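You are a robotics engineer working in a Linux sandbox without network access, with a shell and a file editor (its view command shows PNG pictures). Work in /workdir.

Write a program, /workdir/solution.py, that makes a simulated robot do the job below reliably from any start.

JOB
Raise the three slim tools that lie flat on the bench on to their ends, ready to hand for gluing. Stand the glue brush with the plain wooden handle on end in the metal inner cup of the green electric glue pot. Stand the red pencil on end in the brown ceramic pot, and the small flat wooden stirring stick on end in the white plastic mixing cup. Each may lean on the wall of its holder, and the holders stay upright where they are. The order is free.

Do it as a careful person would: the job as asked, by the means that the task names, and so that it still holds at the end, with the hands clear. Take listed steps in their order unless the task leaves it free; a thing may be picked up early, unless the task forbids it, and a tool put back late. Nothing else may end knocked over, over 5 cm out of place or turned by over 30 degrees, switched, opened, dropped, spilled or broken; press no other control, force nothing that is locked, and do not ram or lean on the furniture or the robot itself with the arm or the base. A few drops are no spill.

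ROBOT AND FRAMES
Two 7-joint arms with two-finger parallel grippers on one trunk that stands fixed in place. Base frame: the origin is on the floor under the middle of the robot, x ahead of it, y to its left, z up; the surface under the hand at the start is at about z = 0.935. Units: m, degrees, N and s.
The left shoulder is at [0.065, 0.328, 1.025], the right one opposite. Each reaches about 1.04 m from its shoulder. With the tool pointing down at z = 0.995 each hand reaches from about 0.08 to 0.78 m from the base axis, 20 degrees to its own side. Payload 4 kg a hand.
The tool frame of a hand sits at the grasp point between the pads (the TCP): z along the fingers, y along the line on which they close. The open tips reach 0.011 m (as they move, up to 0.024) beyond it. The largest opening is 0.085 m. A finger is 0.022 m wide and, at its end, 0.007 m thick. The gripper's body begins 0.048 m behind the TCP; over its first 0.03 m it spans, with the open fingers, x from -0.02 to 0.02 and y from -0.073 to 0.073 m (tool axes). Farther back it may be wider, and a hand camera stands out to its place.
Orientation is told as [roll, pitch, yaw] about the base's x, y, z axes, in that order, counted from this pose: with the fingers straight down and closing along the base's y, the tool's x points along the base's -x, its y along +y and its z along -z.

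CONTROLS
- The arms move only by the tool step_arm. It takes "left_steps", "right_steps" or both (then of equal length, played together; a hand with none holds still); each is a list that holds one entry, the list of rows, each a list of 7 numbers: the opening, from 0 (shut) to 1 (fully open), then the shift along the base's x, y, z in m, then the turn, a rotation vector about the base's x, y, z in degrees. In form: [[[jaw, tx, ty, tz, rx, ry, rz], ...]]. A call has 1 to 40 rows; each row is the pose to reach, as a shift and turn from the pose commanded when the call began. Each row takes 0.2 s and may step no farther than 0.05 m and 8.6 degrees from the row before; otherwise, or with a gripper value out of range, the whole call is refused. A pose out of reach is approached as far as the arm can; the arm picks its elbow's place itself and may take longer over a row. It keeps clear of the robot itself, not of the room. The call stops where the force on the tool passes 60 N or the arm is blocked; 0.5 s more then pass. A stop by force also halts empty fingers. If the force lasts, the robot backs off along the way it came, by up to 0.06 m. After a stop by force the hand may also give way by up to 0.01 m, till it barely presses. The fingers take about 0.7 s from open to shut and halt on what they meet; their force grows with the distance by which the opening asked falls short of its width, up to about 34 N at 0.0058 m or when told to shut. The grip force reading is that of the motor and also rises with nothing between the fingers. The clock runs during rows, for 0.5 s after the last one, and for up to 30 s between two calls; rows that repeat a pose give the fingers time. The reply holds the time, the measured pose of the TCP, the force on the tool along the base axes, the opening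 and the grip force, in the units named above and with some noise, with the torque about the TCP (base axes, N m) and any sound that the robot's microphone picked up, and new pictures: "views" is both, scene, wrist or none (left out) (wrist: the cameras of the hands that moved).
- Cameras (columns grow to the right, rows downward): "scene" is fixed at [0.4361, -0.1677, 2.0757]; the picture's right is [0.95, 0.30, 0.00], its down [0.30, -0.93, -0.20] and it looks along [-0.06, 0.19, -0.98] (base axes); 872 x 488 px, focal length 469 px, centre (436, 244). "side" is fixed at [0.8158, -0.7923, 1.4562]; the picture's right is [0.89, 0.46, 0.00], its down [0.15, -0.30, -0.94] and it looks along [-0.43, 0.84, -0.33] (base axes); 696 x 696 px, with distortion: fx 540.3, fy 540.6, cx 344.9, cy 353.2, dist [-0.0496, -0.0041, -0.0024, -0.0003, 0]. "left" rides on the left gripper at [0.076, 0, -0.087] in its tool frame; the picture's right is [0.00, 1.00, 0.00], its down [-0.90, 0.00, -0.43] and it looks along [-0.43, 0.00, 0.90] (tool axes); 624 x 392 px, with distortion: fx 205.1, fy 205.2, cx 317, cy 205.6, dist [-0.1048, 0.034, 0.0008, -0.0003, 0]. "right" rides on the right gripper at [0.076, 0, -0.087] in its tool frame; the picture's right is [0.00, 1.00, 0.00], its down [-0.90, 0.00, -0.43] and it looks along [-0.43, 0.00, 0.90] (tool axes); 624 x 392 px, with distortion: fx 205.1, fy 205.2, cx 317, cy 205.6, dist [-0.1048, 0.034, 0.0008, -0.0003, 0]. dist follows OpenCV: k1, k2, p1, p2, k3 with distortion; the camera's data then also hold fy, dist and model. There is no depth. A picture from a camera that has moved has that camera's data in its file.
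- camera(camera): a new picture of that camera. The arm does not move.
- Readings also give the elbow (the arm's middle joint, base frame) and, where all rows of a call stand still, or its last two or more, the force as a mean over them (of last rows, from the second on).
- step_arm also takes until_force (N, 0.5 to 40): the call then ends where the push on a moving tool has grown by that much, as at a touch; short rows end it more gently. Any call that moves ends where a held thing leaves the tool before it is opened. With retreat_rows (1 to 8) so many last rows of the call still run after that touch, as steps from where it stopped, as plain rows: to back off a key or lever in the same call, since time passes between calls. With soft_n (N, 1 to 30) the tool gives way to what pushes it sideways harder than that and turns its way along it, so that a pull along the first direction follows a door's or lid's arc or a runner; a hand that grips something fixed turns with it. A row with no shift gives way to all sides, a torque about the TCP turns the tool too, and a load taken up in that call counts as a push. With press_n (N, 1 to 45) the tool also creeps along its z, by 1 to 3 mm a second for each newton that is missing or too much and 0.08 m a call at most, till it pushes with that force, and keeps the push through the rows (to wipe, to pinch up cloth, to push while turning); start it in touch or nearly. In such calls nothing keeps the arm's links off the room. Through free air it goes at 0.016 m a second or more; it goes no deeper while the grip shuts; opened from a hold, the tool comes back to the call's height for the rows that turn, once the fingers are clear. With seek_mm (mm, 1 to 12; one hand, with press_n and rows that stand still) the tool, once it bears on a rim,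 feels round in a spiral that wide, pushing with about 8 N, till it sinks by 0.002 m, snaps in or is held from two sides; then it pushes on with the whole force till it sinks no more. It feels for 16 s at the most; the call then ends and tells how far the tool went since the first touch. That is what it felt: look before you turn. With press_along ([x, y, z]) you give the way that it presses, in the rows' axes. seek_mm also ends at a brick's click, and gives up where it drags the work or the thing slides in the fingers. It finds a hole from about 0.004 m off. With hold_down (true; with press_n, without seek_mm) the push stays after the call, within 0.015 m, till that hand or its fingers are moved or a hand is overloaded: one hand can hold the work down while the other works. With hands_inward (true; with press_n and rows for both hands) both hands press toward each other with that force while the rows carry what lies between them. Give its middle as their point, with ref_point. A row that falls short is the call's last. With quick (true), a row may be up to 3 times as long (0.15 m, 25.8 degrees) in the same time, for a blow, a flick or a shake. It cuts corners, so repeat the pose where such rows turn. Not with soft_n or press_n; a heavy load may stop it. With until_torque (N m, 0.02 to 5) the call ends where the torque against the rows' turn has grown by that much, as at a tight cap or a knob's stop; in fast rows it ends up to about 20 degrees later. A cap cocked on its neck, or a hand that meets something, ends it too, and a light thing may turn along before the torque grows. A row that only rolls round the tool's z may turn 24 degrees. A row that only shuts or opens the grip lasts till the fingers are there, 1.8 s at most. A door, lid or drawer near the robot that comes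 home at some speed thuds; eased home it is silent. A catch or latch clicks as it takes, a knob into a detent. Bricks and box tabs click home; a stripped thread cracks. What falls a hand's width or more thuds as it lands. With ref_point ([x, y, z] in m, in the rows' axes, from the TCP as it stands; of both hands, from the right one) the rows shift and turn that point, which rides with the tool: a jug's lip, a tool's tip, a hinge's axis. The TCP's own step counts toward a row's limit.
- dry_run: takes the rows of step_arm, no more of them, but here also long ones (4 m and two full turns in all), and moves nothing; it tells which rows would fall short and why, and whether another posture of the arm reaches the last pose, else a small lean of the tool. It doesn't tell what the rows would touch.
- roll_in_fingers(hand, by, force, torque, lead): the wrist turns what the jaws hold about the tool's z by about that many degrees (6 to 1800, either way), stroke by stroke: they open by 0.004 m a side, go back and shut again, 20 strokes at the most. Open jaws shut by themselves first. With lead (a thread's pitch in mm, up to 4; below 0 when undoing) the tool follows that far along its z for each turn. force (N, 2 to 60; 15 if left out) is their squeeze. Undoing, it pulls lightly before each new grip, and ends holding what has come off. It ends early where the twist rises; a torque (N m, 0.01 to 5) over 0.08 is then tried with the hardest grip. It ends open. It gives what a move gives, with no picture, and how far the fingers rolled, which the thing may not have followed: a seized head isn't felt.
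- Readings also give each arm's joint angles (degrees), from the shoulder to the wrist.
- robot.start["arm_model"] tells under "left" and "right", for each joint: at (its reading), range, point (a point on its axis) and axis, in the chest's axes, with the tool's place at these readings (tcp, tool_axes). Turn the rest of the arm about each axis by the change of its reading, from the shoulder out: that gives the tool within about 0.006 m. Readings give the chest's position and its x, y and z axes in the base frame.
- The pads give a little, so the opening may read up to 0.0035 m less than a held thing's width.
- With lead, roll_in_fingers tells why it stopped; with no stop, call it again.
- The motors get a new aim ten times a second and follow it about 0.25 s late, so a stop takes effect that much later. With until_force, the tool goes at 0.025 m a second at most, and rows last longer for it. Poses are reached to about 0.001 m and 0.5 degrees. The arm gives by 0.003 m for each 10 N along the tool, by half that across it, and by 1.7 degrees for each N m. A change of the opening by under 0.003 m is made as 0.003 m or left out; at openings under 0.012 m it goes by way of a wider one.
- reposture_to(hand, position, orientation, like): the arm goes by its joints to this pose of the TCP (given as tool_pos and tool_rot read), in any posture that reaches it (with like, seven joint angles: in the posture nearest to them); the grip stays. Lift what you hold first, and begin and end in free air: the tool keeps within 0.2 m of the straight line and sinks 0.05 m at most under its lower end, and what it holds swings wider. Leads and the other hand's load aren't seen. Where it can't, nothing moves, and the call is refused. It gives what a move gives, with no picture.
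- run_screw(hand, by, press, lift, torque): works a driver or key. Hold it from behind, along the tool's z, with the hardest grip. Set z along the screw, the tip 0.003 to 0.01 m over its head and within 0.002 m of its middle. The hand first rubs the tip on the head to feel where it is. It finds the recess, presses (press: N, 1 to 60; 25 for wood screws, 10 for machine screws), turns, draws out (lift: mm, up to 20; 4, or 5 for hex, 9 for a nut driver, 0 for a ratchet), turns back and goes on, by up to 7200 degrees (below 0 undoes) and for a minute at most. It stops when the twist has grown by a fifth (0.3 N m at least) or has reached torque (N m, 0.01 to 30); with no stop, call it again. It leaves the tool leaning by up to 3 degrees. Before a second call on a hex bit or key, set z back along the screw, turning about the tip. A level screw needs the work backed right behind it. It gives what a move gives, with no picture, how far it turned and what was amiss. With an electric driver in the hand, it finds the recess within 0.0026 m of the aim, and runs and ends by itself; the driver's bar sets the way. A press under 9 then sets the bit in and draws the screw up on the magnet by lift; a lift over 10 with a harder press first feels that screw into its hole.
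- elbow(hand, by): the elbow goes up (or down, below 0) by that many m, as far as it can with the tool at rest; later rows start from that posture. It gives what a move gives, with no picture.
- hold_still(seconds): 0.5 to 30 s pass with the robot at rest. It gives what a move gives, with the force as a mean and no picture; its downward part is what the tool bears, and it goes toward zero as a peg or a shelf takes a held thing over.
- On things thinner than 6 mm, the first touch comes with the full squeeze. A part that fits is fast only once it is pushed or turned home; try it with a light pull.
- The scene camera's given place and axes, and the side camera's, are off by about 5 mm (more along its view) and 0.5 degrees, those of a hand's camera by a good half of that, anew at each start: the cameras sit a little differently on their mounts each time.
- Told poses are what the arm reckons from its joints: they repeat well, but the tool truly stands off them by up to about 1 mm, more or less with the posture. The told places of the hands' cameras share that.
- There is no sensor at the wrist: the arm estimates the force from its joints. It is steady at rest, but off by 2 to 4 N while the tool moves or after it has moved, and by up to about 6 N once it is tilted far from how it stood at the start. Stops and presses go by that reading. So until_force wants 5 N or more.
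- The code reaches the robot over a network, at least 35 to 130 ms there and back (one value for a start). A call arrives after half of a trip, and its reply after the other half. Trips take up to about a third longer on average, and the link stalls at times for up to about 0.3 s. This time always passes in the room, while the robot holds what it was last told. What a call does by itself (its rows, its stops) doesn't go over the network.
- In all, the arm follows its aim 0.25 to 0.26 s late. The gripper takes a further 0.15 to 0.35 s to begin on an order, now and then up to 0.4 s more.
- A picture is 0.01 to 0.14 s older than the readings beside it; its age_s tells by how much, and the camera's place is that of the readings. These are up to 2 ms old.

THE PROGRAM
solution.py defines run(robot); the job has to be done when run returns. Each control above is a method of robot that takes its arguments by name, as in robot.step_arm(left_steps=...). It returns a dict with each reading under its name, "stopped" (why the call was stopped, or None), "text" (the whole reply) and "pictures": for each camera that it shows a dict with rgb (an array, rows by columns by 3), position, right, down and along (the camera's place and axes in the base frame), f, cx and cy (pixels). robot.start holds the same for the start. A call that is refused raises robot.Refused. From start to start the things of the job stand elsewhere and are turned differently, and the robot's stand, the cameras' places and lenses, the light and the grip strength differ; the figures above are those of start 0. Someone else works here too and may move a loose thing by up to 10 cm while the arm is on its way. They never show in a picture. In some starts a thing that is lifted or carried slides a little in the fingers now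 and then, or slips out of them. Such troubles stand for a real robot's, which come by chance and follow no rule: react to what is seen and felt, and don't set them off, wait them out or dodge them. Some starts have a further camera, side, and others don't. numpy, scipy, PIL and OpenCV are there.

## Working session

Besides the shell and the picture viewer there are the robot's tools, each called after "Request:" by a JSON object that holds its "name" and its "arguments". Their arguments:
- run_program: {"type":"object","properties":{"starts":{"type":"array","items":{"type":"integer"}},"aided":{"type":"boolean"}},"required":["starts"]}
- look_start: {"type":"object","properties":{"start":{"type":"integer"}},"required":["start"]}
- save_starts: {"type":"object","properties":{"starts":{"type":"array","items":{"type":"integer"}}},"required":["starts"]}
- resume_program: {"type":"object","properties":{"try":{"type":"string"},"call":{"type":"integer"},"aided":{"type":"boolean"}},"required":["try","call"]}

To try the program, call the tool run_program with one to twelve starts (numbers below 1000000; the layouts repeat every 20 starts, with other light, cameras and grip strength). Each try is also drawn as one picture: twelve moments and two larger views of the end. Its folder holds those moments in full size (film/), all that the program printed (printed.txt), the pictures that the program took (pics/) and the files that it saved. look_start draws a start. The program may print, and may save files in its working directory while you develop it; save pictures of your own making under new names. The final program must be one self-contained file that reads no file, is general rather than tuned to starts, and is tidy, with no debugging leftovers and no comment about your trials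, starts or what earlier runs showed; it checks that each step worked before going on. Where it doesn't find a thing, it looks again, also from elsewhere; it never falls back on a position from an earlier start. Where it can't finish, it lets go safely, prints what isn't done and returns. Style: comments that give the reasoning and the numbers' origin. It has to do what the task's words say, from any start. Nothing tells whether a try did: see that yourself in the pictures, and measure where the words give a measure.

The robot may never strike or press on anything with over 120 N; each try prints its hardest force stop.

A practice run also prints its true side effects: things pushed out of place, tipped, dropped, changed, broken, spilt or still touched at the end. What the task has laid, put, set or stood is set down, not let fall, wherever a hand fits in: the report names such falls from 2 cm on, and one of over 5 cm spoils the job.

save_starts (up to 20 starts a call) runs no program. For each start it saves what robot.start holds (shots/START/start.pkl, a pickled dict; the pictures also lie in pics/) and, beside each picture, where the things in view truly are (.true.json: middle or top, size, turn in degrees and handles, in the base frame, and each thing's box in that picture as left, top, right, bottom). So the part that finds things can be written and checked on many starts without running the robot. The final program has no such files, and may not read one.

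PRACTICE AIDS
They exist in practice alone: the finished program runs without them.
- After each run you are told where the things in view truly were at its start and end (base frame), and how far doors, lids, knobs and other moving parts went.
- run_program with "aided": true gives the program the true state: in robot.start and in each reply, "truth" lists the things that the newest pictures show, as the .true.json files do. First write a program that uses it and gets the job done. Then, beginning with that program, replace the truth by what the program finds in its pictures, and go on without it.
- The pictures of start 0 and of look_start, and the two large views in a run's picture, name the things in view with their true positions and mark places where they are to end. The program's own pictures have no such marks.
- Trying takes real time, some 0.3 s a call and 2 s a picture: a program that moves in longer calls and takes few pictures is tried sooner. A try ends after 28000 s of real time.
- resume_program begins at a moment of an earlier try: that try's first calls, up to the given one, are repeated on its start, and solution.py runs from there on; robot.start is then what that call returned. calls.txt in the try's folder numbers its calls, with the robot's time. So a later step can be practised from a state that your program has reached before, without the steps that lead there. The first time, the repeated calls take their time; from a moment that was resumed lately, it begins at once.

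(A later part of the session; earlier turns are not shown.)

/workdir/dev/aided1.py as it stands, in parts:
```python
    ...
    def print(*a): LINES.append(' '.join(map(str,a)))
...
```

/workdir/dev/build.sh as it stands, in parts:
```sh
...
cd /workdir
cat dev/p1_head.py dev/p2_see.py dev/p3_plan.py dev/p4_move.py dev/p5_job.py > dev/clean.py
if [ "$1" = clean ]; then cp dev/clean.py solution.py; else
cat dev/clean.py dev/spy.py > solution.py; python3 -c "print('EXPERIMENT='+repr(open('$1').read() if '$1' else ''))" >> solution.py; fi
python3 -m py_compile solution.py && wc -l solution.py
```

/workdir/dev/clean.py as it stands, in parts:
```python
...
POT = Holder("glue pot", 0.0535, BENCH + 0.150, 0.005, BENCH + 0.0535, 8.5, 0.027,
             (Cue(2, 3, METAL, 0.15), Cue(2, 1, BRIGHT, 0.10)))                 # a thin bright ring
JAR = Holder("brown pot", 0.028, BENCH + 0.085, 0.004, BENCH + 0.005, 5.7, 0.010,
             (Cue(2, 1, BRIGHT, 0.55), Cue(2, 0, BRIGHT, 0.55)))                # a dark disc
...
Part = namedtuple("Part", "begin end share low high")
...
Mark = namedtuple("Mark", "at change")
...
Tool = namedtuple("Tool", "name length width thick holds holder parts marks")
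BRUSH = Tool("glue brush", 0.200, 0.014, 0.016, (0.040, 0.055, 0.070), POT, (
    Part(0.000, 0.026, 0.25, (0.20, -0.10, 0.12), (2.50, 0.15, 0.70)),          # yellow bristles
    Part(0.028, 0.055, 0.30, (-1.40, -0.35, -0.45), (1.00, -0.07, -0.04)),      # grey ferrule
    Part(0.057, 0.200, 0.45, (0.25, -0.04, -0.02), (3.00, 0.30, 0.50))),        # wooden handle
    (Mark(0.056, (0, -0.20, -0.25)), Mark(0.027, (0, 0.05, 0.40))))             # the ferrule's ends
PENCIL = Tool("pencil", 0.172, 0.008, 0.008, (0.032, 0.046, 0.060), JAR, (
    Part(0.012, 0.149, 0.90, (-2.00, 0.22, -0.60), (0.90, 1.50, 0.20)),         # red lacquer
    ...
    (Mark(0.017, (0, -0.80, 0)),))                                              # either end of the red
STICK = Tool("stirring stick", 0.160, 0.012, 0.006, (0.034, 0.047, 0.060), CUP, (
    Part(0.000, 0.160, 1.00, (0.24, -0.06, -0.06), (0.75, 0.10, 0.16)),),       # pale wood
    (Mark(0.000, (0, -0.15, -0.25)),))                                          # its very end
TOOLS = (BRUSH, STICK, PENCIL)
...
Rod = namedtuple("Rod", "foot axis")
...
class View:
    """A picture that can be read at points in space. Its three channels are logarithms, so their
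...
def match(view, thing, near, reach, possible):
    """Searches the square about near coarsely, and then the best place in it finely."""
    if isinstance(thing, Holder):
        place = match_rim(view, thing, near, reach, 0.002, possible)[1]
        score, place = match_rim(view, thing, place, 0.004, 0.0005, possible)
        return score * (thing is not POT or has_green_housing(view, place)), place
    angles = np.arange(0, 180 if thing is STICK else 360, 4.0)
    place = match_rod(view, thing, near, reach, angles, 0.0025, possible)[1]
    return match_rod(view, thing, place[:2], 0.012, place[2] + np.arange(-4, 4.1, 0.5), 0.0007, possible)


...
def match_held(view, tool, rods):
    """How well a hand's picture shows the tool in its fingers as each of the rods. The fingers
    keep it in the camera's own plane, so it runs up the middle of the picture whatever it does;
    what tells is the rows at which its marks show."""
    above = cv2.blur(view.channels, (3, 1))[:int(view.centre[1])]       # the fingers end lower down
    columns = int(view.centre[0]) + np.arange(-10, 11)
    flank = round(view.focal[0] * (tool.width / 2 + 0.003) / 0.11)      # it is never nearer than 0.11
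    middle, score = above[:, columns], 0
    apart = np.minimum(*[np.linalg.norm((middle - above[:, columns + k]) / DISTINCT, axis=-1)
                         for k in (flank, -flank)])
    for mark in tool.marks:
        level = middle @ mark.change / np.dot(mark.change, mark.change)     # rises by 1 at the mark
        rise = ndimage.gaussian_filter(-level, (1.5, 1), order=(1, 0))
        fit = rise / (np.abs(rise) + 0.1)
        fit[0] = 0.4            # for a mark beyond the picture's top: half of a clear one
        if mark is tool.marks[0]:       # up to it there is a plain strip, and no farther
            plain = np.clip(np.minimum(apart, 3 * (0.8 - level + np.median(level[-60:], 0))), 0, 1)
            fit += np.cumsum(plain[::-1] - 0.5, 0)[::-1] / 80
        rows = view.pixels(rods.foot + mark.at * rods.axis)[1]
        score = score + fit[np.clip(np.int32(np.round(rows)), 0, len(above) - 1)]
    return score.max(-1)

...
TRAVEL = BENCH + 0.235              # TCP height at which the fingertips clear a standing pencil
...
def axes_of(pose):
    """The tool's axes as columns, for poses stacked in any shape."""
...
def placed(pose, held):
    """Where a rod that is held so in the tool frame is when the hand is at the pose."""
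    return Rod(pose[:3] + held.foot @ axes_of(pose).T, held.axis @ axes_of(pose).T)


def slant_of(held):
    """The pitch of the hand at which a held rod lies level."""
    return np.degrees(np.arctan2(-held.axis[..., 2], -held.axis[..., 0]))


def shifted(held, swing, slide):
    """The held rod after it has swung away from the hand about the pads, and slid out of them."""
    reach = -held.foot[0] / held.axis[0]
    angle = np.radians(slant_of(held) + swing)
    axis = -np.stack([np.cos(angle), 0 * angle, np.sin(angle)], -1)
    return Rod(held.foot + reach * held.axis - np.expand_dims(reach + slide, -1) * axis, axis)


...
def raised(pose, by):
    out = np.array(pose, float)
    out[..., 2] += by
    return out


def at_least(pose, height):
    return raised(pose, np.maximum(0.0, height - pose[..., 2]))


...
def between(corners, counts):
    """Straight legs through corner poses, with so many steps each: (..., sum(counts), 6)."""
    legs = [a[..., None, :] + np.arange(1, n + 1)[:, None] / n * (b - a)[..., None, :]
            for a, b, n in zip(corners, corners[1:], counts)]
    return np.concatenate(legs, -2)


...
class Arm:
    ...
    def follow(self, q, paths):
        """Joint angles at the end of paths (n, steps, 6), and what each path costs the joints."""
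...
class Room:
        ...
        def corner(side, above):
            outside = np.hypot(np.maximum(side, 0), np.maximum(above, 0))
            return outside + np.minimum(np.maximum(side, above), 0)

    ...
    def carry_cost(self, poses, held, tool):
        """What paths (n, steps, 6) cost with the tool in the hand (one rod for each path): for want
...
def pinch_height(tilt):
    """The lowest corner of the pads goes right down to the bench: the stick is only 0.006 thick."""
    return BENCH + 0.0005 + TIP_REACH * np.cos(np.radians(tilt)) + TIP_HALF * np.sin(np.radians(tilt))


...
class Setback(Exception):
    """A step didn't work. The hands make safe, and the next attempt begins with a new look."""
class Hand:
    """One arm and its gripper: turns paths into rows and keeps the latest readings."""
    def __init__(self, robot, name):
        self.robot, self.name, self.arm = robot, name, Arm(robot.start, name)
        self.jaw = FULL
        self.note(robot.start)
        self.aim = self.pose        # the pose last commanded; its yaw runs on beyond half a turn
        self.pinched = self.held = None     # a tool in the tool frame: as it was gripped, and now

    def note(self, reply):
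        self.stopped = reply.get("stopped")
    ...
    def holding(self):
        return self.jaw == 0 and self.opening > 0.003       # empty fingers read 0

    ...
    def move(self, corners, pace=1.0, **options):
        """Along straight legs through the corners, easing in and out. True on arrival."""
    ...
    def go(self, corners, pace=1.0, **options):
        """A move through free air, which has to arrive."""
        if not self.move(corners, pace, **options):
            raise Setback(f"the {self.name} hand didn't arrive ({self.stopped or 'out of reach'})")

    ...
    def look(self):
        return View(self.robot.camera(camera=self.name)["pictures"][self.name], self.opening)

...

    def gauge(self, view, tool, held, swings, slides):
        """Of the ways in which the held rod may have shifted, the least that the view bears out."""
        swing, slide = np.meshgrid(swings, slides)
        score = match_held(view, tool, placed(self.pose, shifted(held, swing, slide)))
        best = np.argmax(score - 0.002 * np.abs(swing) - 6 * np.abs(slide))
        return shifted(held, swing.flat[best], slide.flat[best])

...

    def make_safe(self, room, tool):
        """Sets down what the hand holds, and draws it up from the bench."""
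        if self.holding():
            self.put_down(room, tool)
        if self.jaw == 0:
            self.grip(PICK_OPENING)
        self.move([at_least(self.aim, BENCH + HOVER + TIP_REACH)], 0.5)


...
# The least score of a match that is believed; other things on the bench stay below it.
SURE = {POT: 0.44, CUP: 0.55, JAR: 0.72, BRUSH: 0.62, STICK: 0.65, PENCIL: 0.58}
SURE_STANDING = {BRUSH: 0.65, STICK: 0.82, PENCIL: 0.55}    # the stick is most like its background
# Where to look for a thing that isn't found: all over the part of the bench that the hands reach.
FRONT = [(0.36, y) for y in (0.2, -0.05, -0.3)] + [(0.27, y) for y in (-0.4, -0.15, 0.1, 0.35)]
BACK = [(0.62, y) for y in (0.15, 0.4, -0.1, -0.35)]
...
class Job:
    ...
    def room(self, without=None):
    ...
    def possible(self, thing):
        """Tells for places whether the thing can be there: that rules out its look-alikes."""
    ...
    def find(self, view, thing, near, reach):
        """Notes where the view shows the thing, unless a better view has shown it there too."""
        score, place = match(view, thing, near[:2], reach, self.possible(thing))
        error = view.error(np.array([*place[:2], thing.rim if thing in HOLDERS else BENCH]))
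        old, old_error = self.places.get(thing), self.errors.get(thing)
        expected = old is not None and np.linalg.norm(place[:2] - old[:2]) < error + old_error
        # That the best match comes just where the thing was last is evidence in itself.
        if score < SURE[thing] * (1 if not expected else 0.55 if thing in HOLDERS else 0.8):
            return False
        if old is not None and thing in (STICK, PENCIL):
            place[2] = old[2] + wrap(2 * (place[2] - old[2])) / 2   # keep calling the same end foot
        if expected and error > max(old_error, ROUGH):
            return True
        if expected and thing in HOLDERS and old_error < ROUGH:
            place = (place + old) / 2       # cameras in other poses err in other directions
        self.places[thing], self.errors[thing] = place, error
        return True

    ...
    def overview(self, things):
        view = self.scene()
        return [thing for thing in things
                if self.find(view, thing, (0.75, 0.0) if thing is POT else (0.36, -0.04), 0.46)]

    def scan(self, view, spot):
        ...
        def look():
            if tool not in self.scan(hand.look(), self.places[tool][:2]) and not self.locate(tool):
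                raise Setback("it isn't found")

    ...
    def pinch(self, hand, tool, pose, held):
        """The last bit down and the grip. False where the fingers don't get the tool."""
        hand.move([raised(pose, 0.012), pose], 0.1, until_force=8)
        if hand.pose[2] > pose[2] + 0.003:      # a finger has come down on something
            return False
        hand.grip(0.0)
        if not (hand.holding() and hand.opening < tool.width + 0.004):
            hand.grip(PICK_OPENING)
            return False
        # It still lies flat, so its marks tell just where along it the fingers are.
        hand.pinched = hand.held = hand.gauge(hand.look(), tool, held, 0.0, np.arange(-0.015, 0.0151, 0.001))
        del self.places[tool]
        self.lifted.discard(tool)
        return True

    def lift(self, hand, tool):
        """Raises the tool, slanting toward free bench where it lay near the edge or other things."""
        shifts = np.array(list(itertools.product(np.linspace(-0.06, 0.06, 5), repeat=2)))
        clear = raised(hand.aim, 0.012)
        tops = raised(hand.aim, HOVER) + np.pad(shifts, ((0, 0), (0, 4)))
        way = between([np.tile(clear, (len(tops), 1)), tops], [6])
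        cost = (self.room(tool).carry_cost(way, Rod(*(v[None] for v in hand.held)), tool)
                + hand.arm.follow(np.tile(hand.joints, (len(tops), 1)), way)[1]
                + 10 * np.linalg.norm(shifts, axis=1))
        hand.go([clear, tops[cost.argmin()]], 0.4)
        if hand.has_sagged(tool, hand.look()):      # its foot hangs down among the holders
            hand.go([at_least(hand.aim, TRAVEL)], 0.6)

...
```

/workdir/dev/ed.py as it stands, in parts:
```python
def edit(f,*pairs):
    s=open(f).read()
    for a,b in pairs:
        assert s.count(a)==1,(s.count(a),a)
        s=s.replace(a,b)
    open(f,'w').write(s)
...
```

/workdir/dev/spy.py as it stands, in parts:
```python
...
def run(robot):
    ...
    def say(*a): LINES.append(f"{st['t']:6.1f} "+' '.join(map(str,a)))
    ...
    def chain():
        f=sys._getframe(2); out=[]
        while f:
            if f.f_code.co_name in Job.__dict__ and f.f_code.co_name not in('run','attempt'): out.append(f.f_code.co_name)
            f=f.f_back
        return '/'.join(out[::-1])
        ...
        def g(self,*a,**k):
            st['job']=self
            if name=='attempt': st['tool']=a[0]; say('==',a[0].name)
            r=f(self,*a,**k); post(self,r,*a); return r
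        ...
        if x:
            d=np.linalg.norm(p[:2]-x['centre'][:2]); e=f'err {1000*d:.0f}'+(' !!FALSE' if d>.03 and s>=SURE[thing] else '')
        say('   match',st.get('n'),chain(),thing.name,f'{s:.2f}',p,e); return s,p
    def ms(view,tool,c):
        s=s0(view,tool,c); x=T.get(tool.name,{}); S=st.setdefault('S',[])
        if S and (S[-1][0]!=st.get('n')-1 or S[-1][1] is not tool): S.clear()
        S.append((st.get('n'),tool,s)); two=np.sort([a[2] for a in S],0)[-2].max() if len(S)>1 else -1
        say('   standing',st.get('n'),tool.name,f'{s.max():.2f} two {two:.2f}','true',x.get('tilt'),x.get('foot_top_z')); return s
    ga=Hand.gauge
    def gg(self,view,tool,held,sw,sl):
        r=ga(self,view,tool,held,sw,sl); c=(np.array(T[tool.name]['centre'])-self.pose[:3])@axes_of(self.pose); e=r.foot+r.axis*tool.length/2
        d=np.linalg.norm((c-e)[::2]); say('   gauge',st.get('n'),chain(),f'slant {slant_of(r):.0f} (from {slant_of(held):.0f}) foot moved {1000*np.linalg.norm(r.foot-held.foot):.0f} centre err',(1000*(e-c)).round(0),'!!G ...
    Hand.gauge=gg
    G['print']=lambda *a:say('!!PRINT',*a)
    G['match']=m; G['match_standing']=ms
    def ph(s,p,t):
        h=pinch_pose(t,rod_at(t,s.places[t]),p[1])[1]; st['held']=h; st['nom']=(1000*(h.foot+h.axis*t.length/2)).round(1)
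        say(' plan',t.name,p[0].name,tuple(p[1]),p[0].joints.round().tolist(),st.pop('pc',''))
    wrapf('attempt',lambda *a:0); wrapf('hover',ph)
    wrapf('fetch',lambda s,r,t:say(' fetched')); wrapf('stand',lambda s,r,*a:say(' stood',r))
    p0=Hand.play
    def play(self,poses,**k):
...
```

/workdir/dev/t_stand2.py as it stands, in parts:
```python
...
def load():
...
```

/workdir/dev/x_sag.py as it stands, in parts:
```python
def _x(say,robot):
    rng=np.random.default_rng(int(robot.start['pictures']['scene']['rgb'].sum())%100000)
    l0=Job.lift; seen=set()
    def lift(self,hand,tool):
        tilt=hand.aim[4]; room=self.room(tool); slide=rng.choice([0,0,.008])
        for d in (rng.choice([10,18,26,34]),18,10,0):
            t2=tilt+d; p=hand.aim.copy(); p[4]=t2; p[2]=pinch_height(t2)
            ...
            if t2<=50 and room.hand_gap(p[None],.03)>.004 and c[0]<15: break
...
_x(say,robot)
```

View /workdir/pics/a.png

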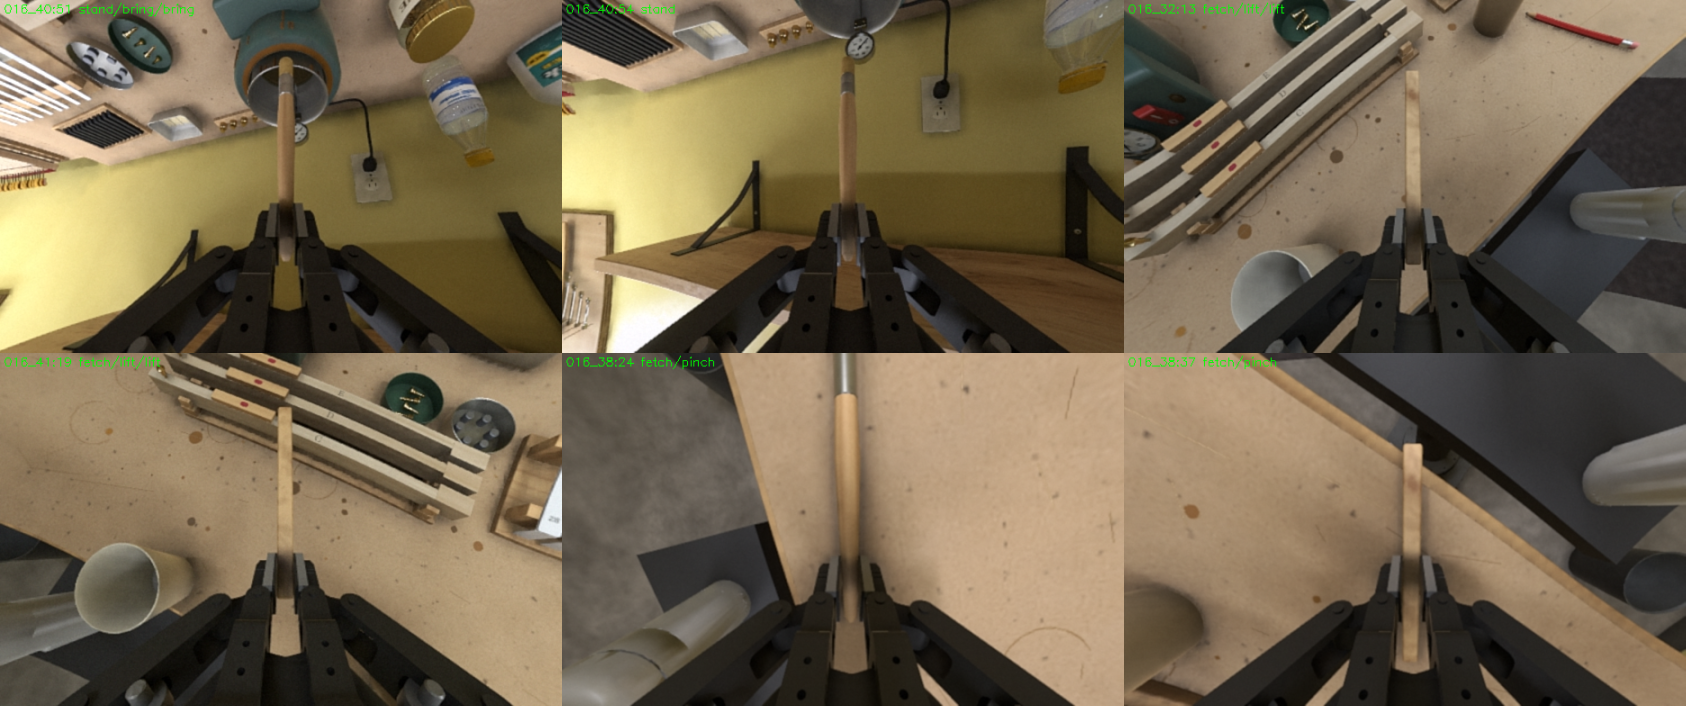

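```bash
cd /workdir; awk '$1>290' runs/016_start32/lines.txt | grep 'brush\|PRINT\|STOP' | grep -v standing | cut -c1-140 | head -16; python - <<'E'
import re,glob,numpy as np
R={}
for f in glob.glob('/workdir/runs/01[2-6]_start*/lines.txt'):
    for l in open(f):
        m=re.search(r'match (\d+) (\S+) (glue brush|stirring stick|pencil) ([\d.]+) \[.*\] err (\d+)',l)
        if m and 'still_there' not in m[2]: R.setdefault((m[3],'overview' in m[2],int(m[5])<25),[]).append((float(m[4]),f.split('/')[-2].replace('start','')+':'+m[1],m[2][-22:]))
for k,v in sorted(R.items()):
    v.sort(reverse=not k[2]); print(k,len(v),np.percentile([x[0] for x in v],[1,5,25,50,75,95,99]).round(2),[x[:2] for x in v[:5]])
E={}
for f in glob.glob('/workdir/runs/016_start*/lines.txt'):
    for l in open(f):
        if '==' in l: t=l.split('==')[1].strip()
        m=re.search(r'gauge \d+ fetch/pinch.*err \[(.*?)\]',l)
        if m: E.setdefault(t,[]).append(int(float(m[1].split()[0])))
print(E)
E
```

```text
 292.1 !!PRINT Setback with the glue brush: it doesn't go into the glue pot.
 310.6    match 56 survey/overview/find glue brush 0.15 [  0.143   0.308 133.481] err 258
 320.1    match 58 fetch/scan/find glue brush 0.20 [  0.16   -0.351 164.128] err 849
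 353.3 !!STOP stand stopped in row 25 (right hand): the force on the tool changed by as much as was asked; the commanded pose now 
 370.8 == glue brush
 370.8    match 71 survey/overview/find glue brush 0.37 [ 0.419  0.171 69.51 ] err 320
 388.6    match 77 locate/scan/find glue brush 0.42 [  0.222   0.31  128.746] err 204
 398.8    match 78 locate/scan/find glue brush 0.37 [ 0.531  0.008 88.856] err 511
 401.7    match 79 locate/scan/find glue brush 0.11 [  0.151  -0.368 338.759] err 868
 405.4    match 80 locate/scan/find glue brush 0.10 [  0.152  -0.47  234.057] err 967
 408.4    match 81 locate/scan/find glue brush 0.13 [  0.165  -0.291 248.619] err 789
 415.1    match 82 locate/scan/find glue brush 0.38 [  0.462   0.061 318.005] err 438
 418.9    match 83 locate/scan/find glue brush 0.58 [  0.335   0.486 259.285] err 6
 418.9 !!PRINT Setback with the glue brush: it isn't found.
 423.5 == glue brush
 423.5    match 85 survey/overview/find glue brush 0.38 [ 0.423  0.173 66.941] err 320
('glue brush', False, False) 86 [0.09 0.09 0.14 0.36 0.4  0.6  0.63] [(0.63, '016_38:35'), (0.63, '016_38:34'), (0.63, '016_38:32'), (0.63, '016_38:13'), (0.6, '016_38:14')]
('glue brush', False, True) 119 [0.46 0.58 0.92 0.94 0.96 0.98 0.98] [(0.41, '012_13:6'), (0.44, '016_32:153'), (0.57, '016_32:111'), (0.57, '016_32:125'), (0.57, '016_32:139')]
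('glue brush', True, False) 86 [0.11 0.15 0.26 0.36 0.42 0.56 0.57] [(0.58, '016_38:12'), (0.57, '016_38:30'), (0.57, '016_38:25'), (0.56, '015_36:120'), (0.56, '015_36:111')]
('glue brush', True, True) 81 [0.91 0.92 0.94 0.95 0.96 0.97 0.98] [(0.91, '012_24:0'), (0.91, '014_23:23'), (0.92, '014_23:12'), (0.92, '014_23:6'), (0.92, '014_31:0')]
('pencil', False, False) 86 [0.23 0.26 0.29 0.45 0.63 0.79 0.87] [(0.88, '012_19:56'), (0.87, '012_17:79'), (0.82, '012_17:90'), (0.82, '012_17:89'), (0.79, '012_17:84')]
('pencil', False, True) 223 [0.48 0.56 0.68 0.96 0.98 0.99 1.  ] [(0.31, '014_30:16'), (0.41, '015_13:3'), (0.47, '012_19:38'), (0.51, '012_19:42'), (0.51, '012_19:98')]
('pencil', True, False) 79 [0.15 0.27 0.31 0.45 0.6  0.71 0.8 ] [(0.83, '014_26:39'), (0.79, '014_26:34'), (0.77, '014_26:44'), (0.73, '014_25:32'), (0.71, '014_20:53')]
('pencil', True, True) 158 [0.45 0.55 0.63 0.96 0.98 0.99 1.  ] [(0.27, '012_22:24'), (0.44, '015_37:13'), (0.45, '014_21:21'), (0.45, '015_37:0'), (0.45, '015_37:27')]
('stirring stick', False, False) 38 [0.13 0.22 0.26 0.39 0.48 0.93 0.95] [(0.96, '016_38:22'), (0.93, '016_40:30'), (0.93, '016_40:100'), (0.72, '016_38:21'), (0.61, '016_38:15')]
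('stirring stick', False, True) 185 [0.35 0.49 0.85 0.92 0.94 0.97 0.98] [(0.21, '016_38:2'), (0.33, '012_24:3'), (0.35, '012_13:2'), (0.39, '015_23:3'), (0.39, '015_37:2')]
('stirring stick', True, False) 77 [0.11 0.21 0.24 0.32 0.41 0.88 0.92] [(0.93, '015_17:24'), (0.92, '016_40:99'), (0.91, '015_17:11'), (0.89, '016_40:31'), (0.88, '015_13:31')]
('stirring stick', True, True) 109 [0.23 0.32 0.83 0.89 0.94 0.95 0.95] [(0.15, '014_25:32'), (0.23, '014_31:23'), (0.24, '014_31:38'), (0.28, '014_30:34'), (0.3, '012_17:81')]
{'glue brush': [5, 7, 7, 256, 7, 6, 5, 0, 3, 1, 5, 4, 4], 'stirring stick': [-3, -10, 343, 7, 3, 2, 1, 0, -4], 'pencil': [0, -2, 1, -1, 1, -4, -1, -1, 1, -4]}
```

```bash
cd /workdir; python - <<'E'
import sys; sys.path.insert(0,'dev')
from ed import *
between('dev/p1_head.py','PENCIL = Tool(','STICK = Tool(','''# The pencil's lacquer ends 0.012 from its point and 0.023 from its eraser. Either may go down, so
# both ends are taken alike.
PENCIL = Tool("pencil", 0.172, 0.008, 0.008, (0.032, 0.046, 0.060), JAR, (
    Part(0.0175, 0.1545, 1.00, (-2.00, 0.22, -0.60), (0.90, 1.50, 0.20)),),     # red lacquer
    (Mark(0.0175, (0, -0.80, 0)),))                                             # its end
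''')
edit('dev/p1_head.py',('Mark(0.056, (0, -0.20, -0.25)), Mark(0.027,','Mark(0.052, (0, -0.20, -0.25)), Mark(0.023,'))
edit('dev/p2_see.py',('np.arange(0, 180 if thing is STICK else 360, 4.0)','np.arange(0, 360 if thing is BRUSH else 180, 4.0)'),
('''            fit += np.cumsum(plain[::-1] - 0.5, 0)[::-1] / 80
''','''            passed = np.maximum.accumulate(np.pad(fit[6:], ((0, 6), (0, 0)))[::-1])[::-1]
            fit += np.cumsum(plain[::-1] - 0.5, 0)[::-1] / 80 - 0.5 * passed
'''))
edit('dev/p4_move.py',
('''        self.pinched = self.held = None     # a tool in the tool frame: as it was gripped, and now
''','''        self.pinched = self.held = None     # a tool in the tool frame: as it was gripped, and now
        self.origin, self.bias = None, 0.0  # the pose of the pinch, and where the tool's marks show
'''))
between('dev/p4_move.py','    def gauge','    def make_safe','''    def take(self, tool, held):
        """Notes a tool just pinched. It still lies flat, so a picture tells how far out its marks
        seem to be, through the errors of pinch and camera; later ones are held against that."""
        self.pinched, self.held, self.origin = held, held, self.aim
        slides = np.arange(-0.015, 0.0151, 0.001)
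        score = match_held(self.look(), tool, placed(self.pose, shifted(held, 0.0, slides)))
        self.bias = slides[np.argmax(score - 10 * np.abs(slides))]

    def has_sagged(self, tool, view):
        """Whether the tool has shifted in the fingers by more than the view can err; if so, that
        is noted. By its weight it can only swing down and slide out."""
        if not self.holding():
            raise Setback("it slipped out")
        swing, slide = (g.ravel() for g in np.meshgrid(np.arange(0.0, 60.0), np.arange(0, 0.021, 0.001)))
        score = match_held(view, tool, placed(self.pose, shifted(self.pinched, swing, slide + self.bias)))
        rods = shifted(self.pinched, swing, slide)
        moved = np.linalg.norm(rods.foot - self.held.foot, axis=1) > 0.008
        # A clear mark scores 0.8. Of what explains the picture, the least change is believed.
        best = np.argmax(score - 0.002 * swing - 8 * slide - 0.15 * moved)
        if moved[best]:
            self.held = Rod(rods.foot[best], rods.axis[best])
        return moved[best]

    def put_down(self, room, tool):
        """Lays the held tool down again where it was, or as near to that as there is room now."""
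        # Tilted farther, the palm would near the bench; the bench then swings the tool back.
        tilt = min(slant_of(self.held), 35.0)
        x, y, _, yaw = self.origin[:4]
        shifts = np.array(list(itertools.product(np.linspace(-0.1, 0.1, 9), repeat=2)))
        goals = np.array([[x + dx, y + dy, pinch_height(tilt), yaw, tilt, 0.0] for dx, dy in shifts])
        start = np.tile(self.aim, (len(goals), 1))
        corners = [at_least(start, TRAVEL + 0.05), at_least(goals, TRAVEL + 0.05), raised(goals, 0.025)]
        best = self.best_way(room, tool, between([start, *corners], [2, 16, 8]), shifts)
        if self.move([corner[best] for corner in corners], 0.7):
            self.move([goals[best]], 0.1, until_force=8)

    def best_way(self, room, tool, ways, shifts):
        """Which of the ways suits the held tool and the arm best; each ends so far out of the line."""
        return np.argmin(room.carry_cost(ways, Rod(*(v[None] for v in self.held)), tool)
                         + self.arm.follow(np.tile(self.joints, (len(ways), 1)), ways)[1]
                         + 10 * np.linalg.norm(shifts, axis=1))

''')
edit('dev/p5_job.py',('BRUSH: 0.62, STICK: 0.65, PENCIL: 0.58','BRUSH: 0.72, STICK: 0.65, PENCIL: 0.62'),
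('''        # It still lies flat, so its marks tell just where along it the fingers are.
        hand.pinched = hand.held = hand.gauge(hand.look(), tool, held, 0.0, np.arange(-0.015, 0.0151, 0.001))
''','''        hand.take(tool, held)
'''),
('''        way = between([np.tile(clear, (len(tops), 1)), tops], [6])
        cost = (self.room(tool).carry_cost(way, Rod(*(v[None] for v in hand.held)), tool)
                + hand.arm.follow(np.tile(hand.joints, (len(tops), 1)), way)[1]
                + 10 * np.linalg.norm(shifts, axis=1))
        hand.go([clear, tops[cost.argmin()]], 0.4)
''','''        ways = between([np.tile(clear, (len(tops), 1)), tops], [6])
        hand.go([clear, tops[hand.best_way(self.room(tool), tool, ways, shifts)]], 0.4)
'''),
('''        """Notes where the view shows the thing, unless a better view has shown it there too."""
        score, place = match(view, thing, near[:2], reach, self.possible(thing))
''','''        """Notes where the view shows the thing, unless a better view has shown it there too.
        It is searched for in a square about near, which may also be a list of spots."""
        score, place = max((match(view, thing, spot, reach, self.possible(thing))
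                            for spot in np.reshape(near, (-1, 2))), key=lambda found: found[0])
'''),
('''        return [thing for thing in things
                if self.find(view, thing, (0.75, 0.0) if thing is POT else (0.36, -0.04), 0.46)]
''','''        return [thing for thing in things if self.find(
            view, thing, [(0.7 if thing is POT else 0.35, y) for y in (0.3, -0.3)], 0.3)]
'''),
('thing in (STICK, PENCIL):','thing in (STICK, PENCIL):'),
('for y in (-0.4, -0.15, 0.1, 0.35)]','for y in (-0.45, -0.15, 0.1, 0.4)]'))
between('dev/spy.py','    ga=Hand.gauge',"    G['print']",'''    hs=Hand.has_sagged; tk=Hand.take
    def rep(self,tool,tag):
        r=self.held; c=(np.array(T[tool.name]['centre'])-self.pose[:3])@axes_of(self.pose); e=r.foot+r.axis*tool.length/2
        d=np.linalg.norm((c-e)[::2]); say('   gauge',st.get('n'),chain(),f'slant {slant_of(r):.0f} (from {slant_of(self.pinched):.0f}) foot moved {1000*np.linalg.norm(r.foot-self.pinched.foot):.0f} bias {1000*self.bias:.0f} err',(1000*(e-c)).round(0),'!!GAUGE' if d>.011 else '',tag)
    def hs2(self,tool,view):
        r=hs(self,tool,view); rep(self,tool,'!!SAG' if r else ''); return r
    def tk2(self,tool,held): tk(self,tool,held); rep(self,tool,'')
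    Hand.has_sagged=hs2; Hand.take=tk2
''')
edit('dev/spy.py',("say(' plan',t.name","say(' plan',t.name"))
E
bash dev/build.sh dev/x_sag.py
cat > dev/t_held3.py <<'E'
import sys; sys.path.insert(0,'dev')
exec(open('dev/clean.py').read())
import glob,re,pickle
np.set_printoptions(precision=1,suppress=True,linewidth=190)
E=[]
for d in sorted(sum([glob.glob(f'runs/{p}_start*') for p in sys.argv[1:]],[])):
    L=pickle.load(open(d+'/log.pkl','rb')); H=pickle.load(open(d+'/held.pkl','rb')); h=None
    for i,(tag,n,hn,pose,op,pic,T) in enumerate(L):
        if not hn or not .003<op<.02: continue
        t=[t for t in TOOLS if t.name==n][0]; v=View(pic,op)
        c=(np.array(T[n]['centre'])-pose[:3])@axes_of(pose)
        if np.abs(c).max()>.15: continue
        if tag in('fetch','fetch/pinch'):
            h=Hand.__new__(Hand); h.pose=h.aim=pose; h.jaw=0; h.opening=op; h.look=lambda:v; h.take(t,Rod(*H[i])); e0=h.held.foot+h.held.axis*t.length/2-c; continue
        h.pose=pose; s=h.has_sagged(t,v); r=h.held; e=r.foot+r.axis*t.length/2-c-e0
        piv=h.pinched.foot-h.pinched.axis*h.pinched.foot[0]/h.pinched.axis[0]; k=c+e0-piv; phi=np.degrees(np.arctan2(k[2],k[0]))
        E.append((abs(slant_of(r)-phi),f'{d[5:]}:{i} {n[:4]} {tag[-10:]} slant {slant_of(r):.0f} true {phi:.0f} from {slant_of(h.pinched):.0f} bias {1000*h.bias:.0f} err {1000*e}',s,'lift' in tag))
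print(len(E),'changes',sum(e[2] for e in E),np.percentile([e[0] for e in E],[50,90,99]))
for e in sorted(E,reverse=True)[:14]: print(e[1],e[2])
E
python dev/t_held3.py 015 016
```

```text
1309 solution.py
172 changes 24 [ 1.8  6.2 21.2]
016_start32:13 stir /lift/lift slant 15 true 40 from 15 bias -2 err [ -0.6  -0.2 -18.8] False
016_start32:61 stir /lift/lift slant 30 true 53 from 30 bias -8 err [ 12.5   0.2 -13.2] False
016_start41:19 stir /lift/lift slant 15 true 35 from 15 bias 1 err [  0.3   0.3 -19.8] False
016_start39:49 penc /lift/lift slant 30 true 44 from 30 bias -3 err [ 5.  -0.4 -5.3] False
016_start32:21 penc ring/bring slant 29 true 41 from 15 bias 3 err [ -1.7   0.4 -10.5] False
016_start32:23 penc stand slant 29 true 41 from 15 bias 3 err [ -2.    0.2 -10.4] False
016_start40:28 penc ring/bring slant -0 true 11 from -0 bias 0 err [ -7.9   1.4 -13.2] False
016_start32:20 penc /lift/lift slant 29 true 40 from 15 bias 3 err [ -3.1  -0.  -10.2] True
016_start40:27 penc /lift/lift slant -0 true 10 from -0 bias 0 err [ -7.7   1.5 -12.5] False
016_start32:15 stir ring/bring slant 30 true 40 from 15 bias -2 err [ -3.3  -0.1 -10.5] False
016_start32:14 stir ring/bring slant 30 true 40 from 15 bias -2 err [ -3.2  -0.5 -10.4] True
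016_start40:14 stir ring/bring slant 37 true 45 from 30 bias -4 err [ 3.1  1.2 -3.2] False
016_start40:16 stir stand slant 37 true 44 from 30 bias -4 err [ 2.7  1.7 -3.4] False
016_start40:13 stir /lift/lift slant 37 true 44 from 30 bias -4 err [ 3.5 -0.2 -2.2] True
```

```bash
cd /workdir; ls; ls dev runs; cat dev/build.sh; cat dev/x_sag.py; cat dev/rep.sh; wc -l dev/p*.py
```

```text
__pycache__
dev
dev_bak_008
dev_bak_012
dev_bak_015
pics
runs
shots
solution.py
start0
truth.py
dev:
aided1.py
base0.py
build.sh
cam.py
clean.py
data.py
ed.py
fitctl.py
held.pkl
held_data.py
inhand.py
kin0.py
lib.py
mont.py
p1_head.py
p2_see.py
p3_plan.py
p4_move.py
p5_job.py
rep.sh
show.py
spy.py
stand.pkl
sum1.py
t_dec.py
t_err.py
t_held.py
t_held2.py
t_held3.py
t_plan.py
t_plan2.py
t_pot.py
t_prof.py
t_rel.py
t_rim.py
t_rod.py
t_stand.py
t_stand2.py
t_still.py
x_dry.py
x_lift.py
x_sag.py

runs:
002_start0
003_start0
004_start0
005_start0
006_start1
006_start2
006_start3
006_start4
006_start5
006_start6
006_start7
006_start8
007_start10
007_start9
008_start11
008_start12
008_start13
008_start14
008_start15
008_start16
008_start17
008_start6
011_start17
012_start13
012_start14
012_start16
012_start17
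012_start18
012_start19
012_start22
012_start24
013_start17
014_start20
014_start21
014_start23
014_start25
014_start26
014_start27
014_start28
014_start29
014_start30
014_start31
014_start32
014_start33
015_start13
015_start14
015_start17
015_start23
015_start26
015_start32
015_start34
015_start35
015_start36
015_start37
016_start32
016_start36
016_start38
016_start39
016_start40
016_start41
#!/bin/bash
cd /workdir
cat dev/p1_head.py dev/p2_see.py dev/p3_plan.py dev/p4_move.py dev/p5_job.py > dev/clean.py
if [ "$1" = clean ]; then cp dev/clean.py solution.py; else
cat dev/clean.py dev/spy.py > solution.py; python3 -c "print('EXPERIMENT='+repr(open('$1').read() if '$1' else ''))" >> solution.py; fi
python3 -m py_compile solution.py && wc -l solution.py
def _x(say,robot):
    rng=np.random.default_rng(int(robot.start['pictures']['scene']['rgb'].sum())%100000)
    l0=Job.lift; seen=set()
    def lift(self,hand,tool):
        tilt=hand.aim[4]; room=self.room(tool); slide=rng.choice([0,0,.008])
        for d in (rng.choice([10,18,26,34]),18,10,0):
            t2=tilt+d; p=hand.aim.copy(); p[4]=t2; p[2]=pinch_height(t2)
            p[:3]+=heading(p[3])*(TIP_REACH*(np.sin(np.radians(t2))-np.sin(np.radians(tilt)))+slide)
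            q,c=hand.arm.follow(hand.joints[None],between([hand.aim,p,raised(p,.1)],[3,3])[None])
            if t2<=50 and room.hand_gap(p[None],.03)>.004 and c[0]<15: break
        say('!!X tilt',tool.name,tilt,'by',d,'slide',slide)
        hand.grip(.025); hand.move([raised(hand.aim,.004),raised(p,.004),p],.3); hand.grip(0.)
        l0(self,hand,tool)
    Job.lift=lift
    b0=Job.bring
    def bring(self,hand,tool):
        r=b0(self,hand,tool)
        if tool not in seen and rng.random()<.35:
            seen.add(tool); raise Setback('X forced')
        seen.add(tool); return r
    Job.bring=bring
_x(say,robot)
#!/bin/bash
for d in runs/$1_start*; do echo "# $d"; grep -h '!!\|END' $d/lines.txt | sed 's/; the commanded pose.*//; s/stopped in row/row/' | cut -c1-${2:-150}; done
   89 dev/p1_head.py
  242 dev/p2_see.py
  359 dev/p3_plan.py
  161 dev/p4_move.py
  366 dev/p5_job.py
 1217 total
```

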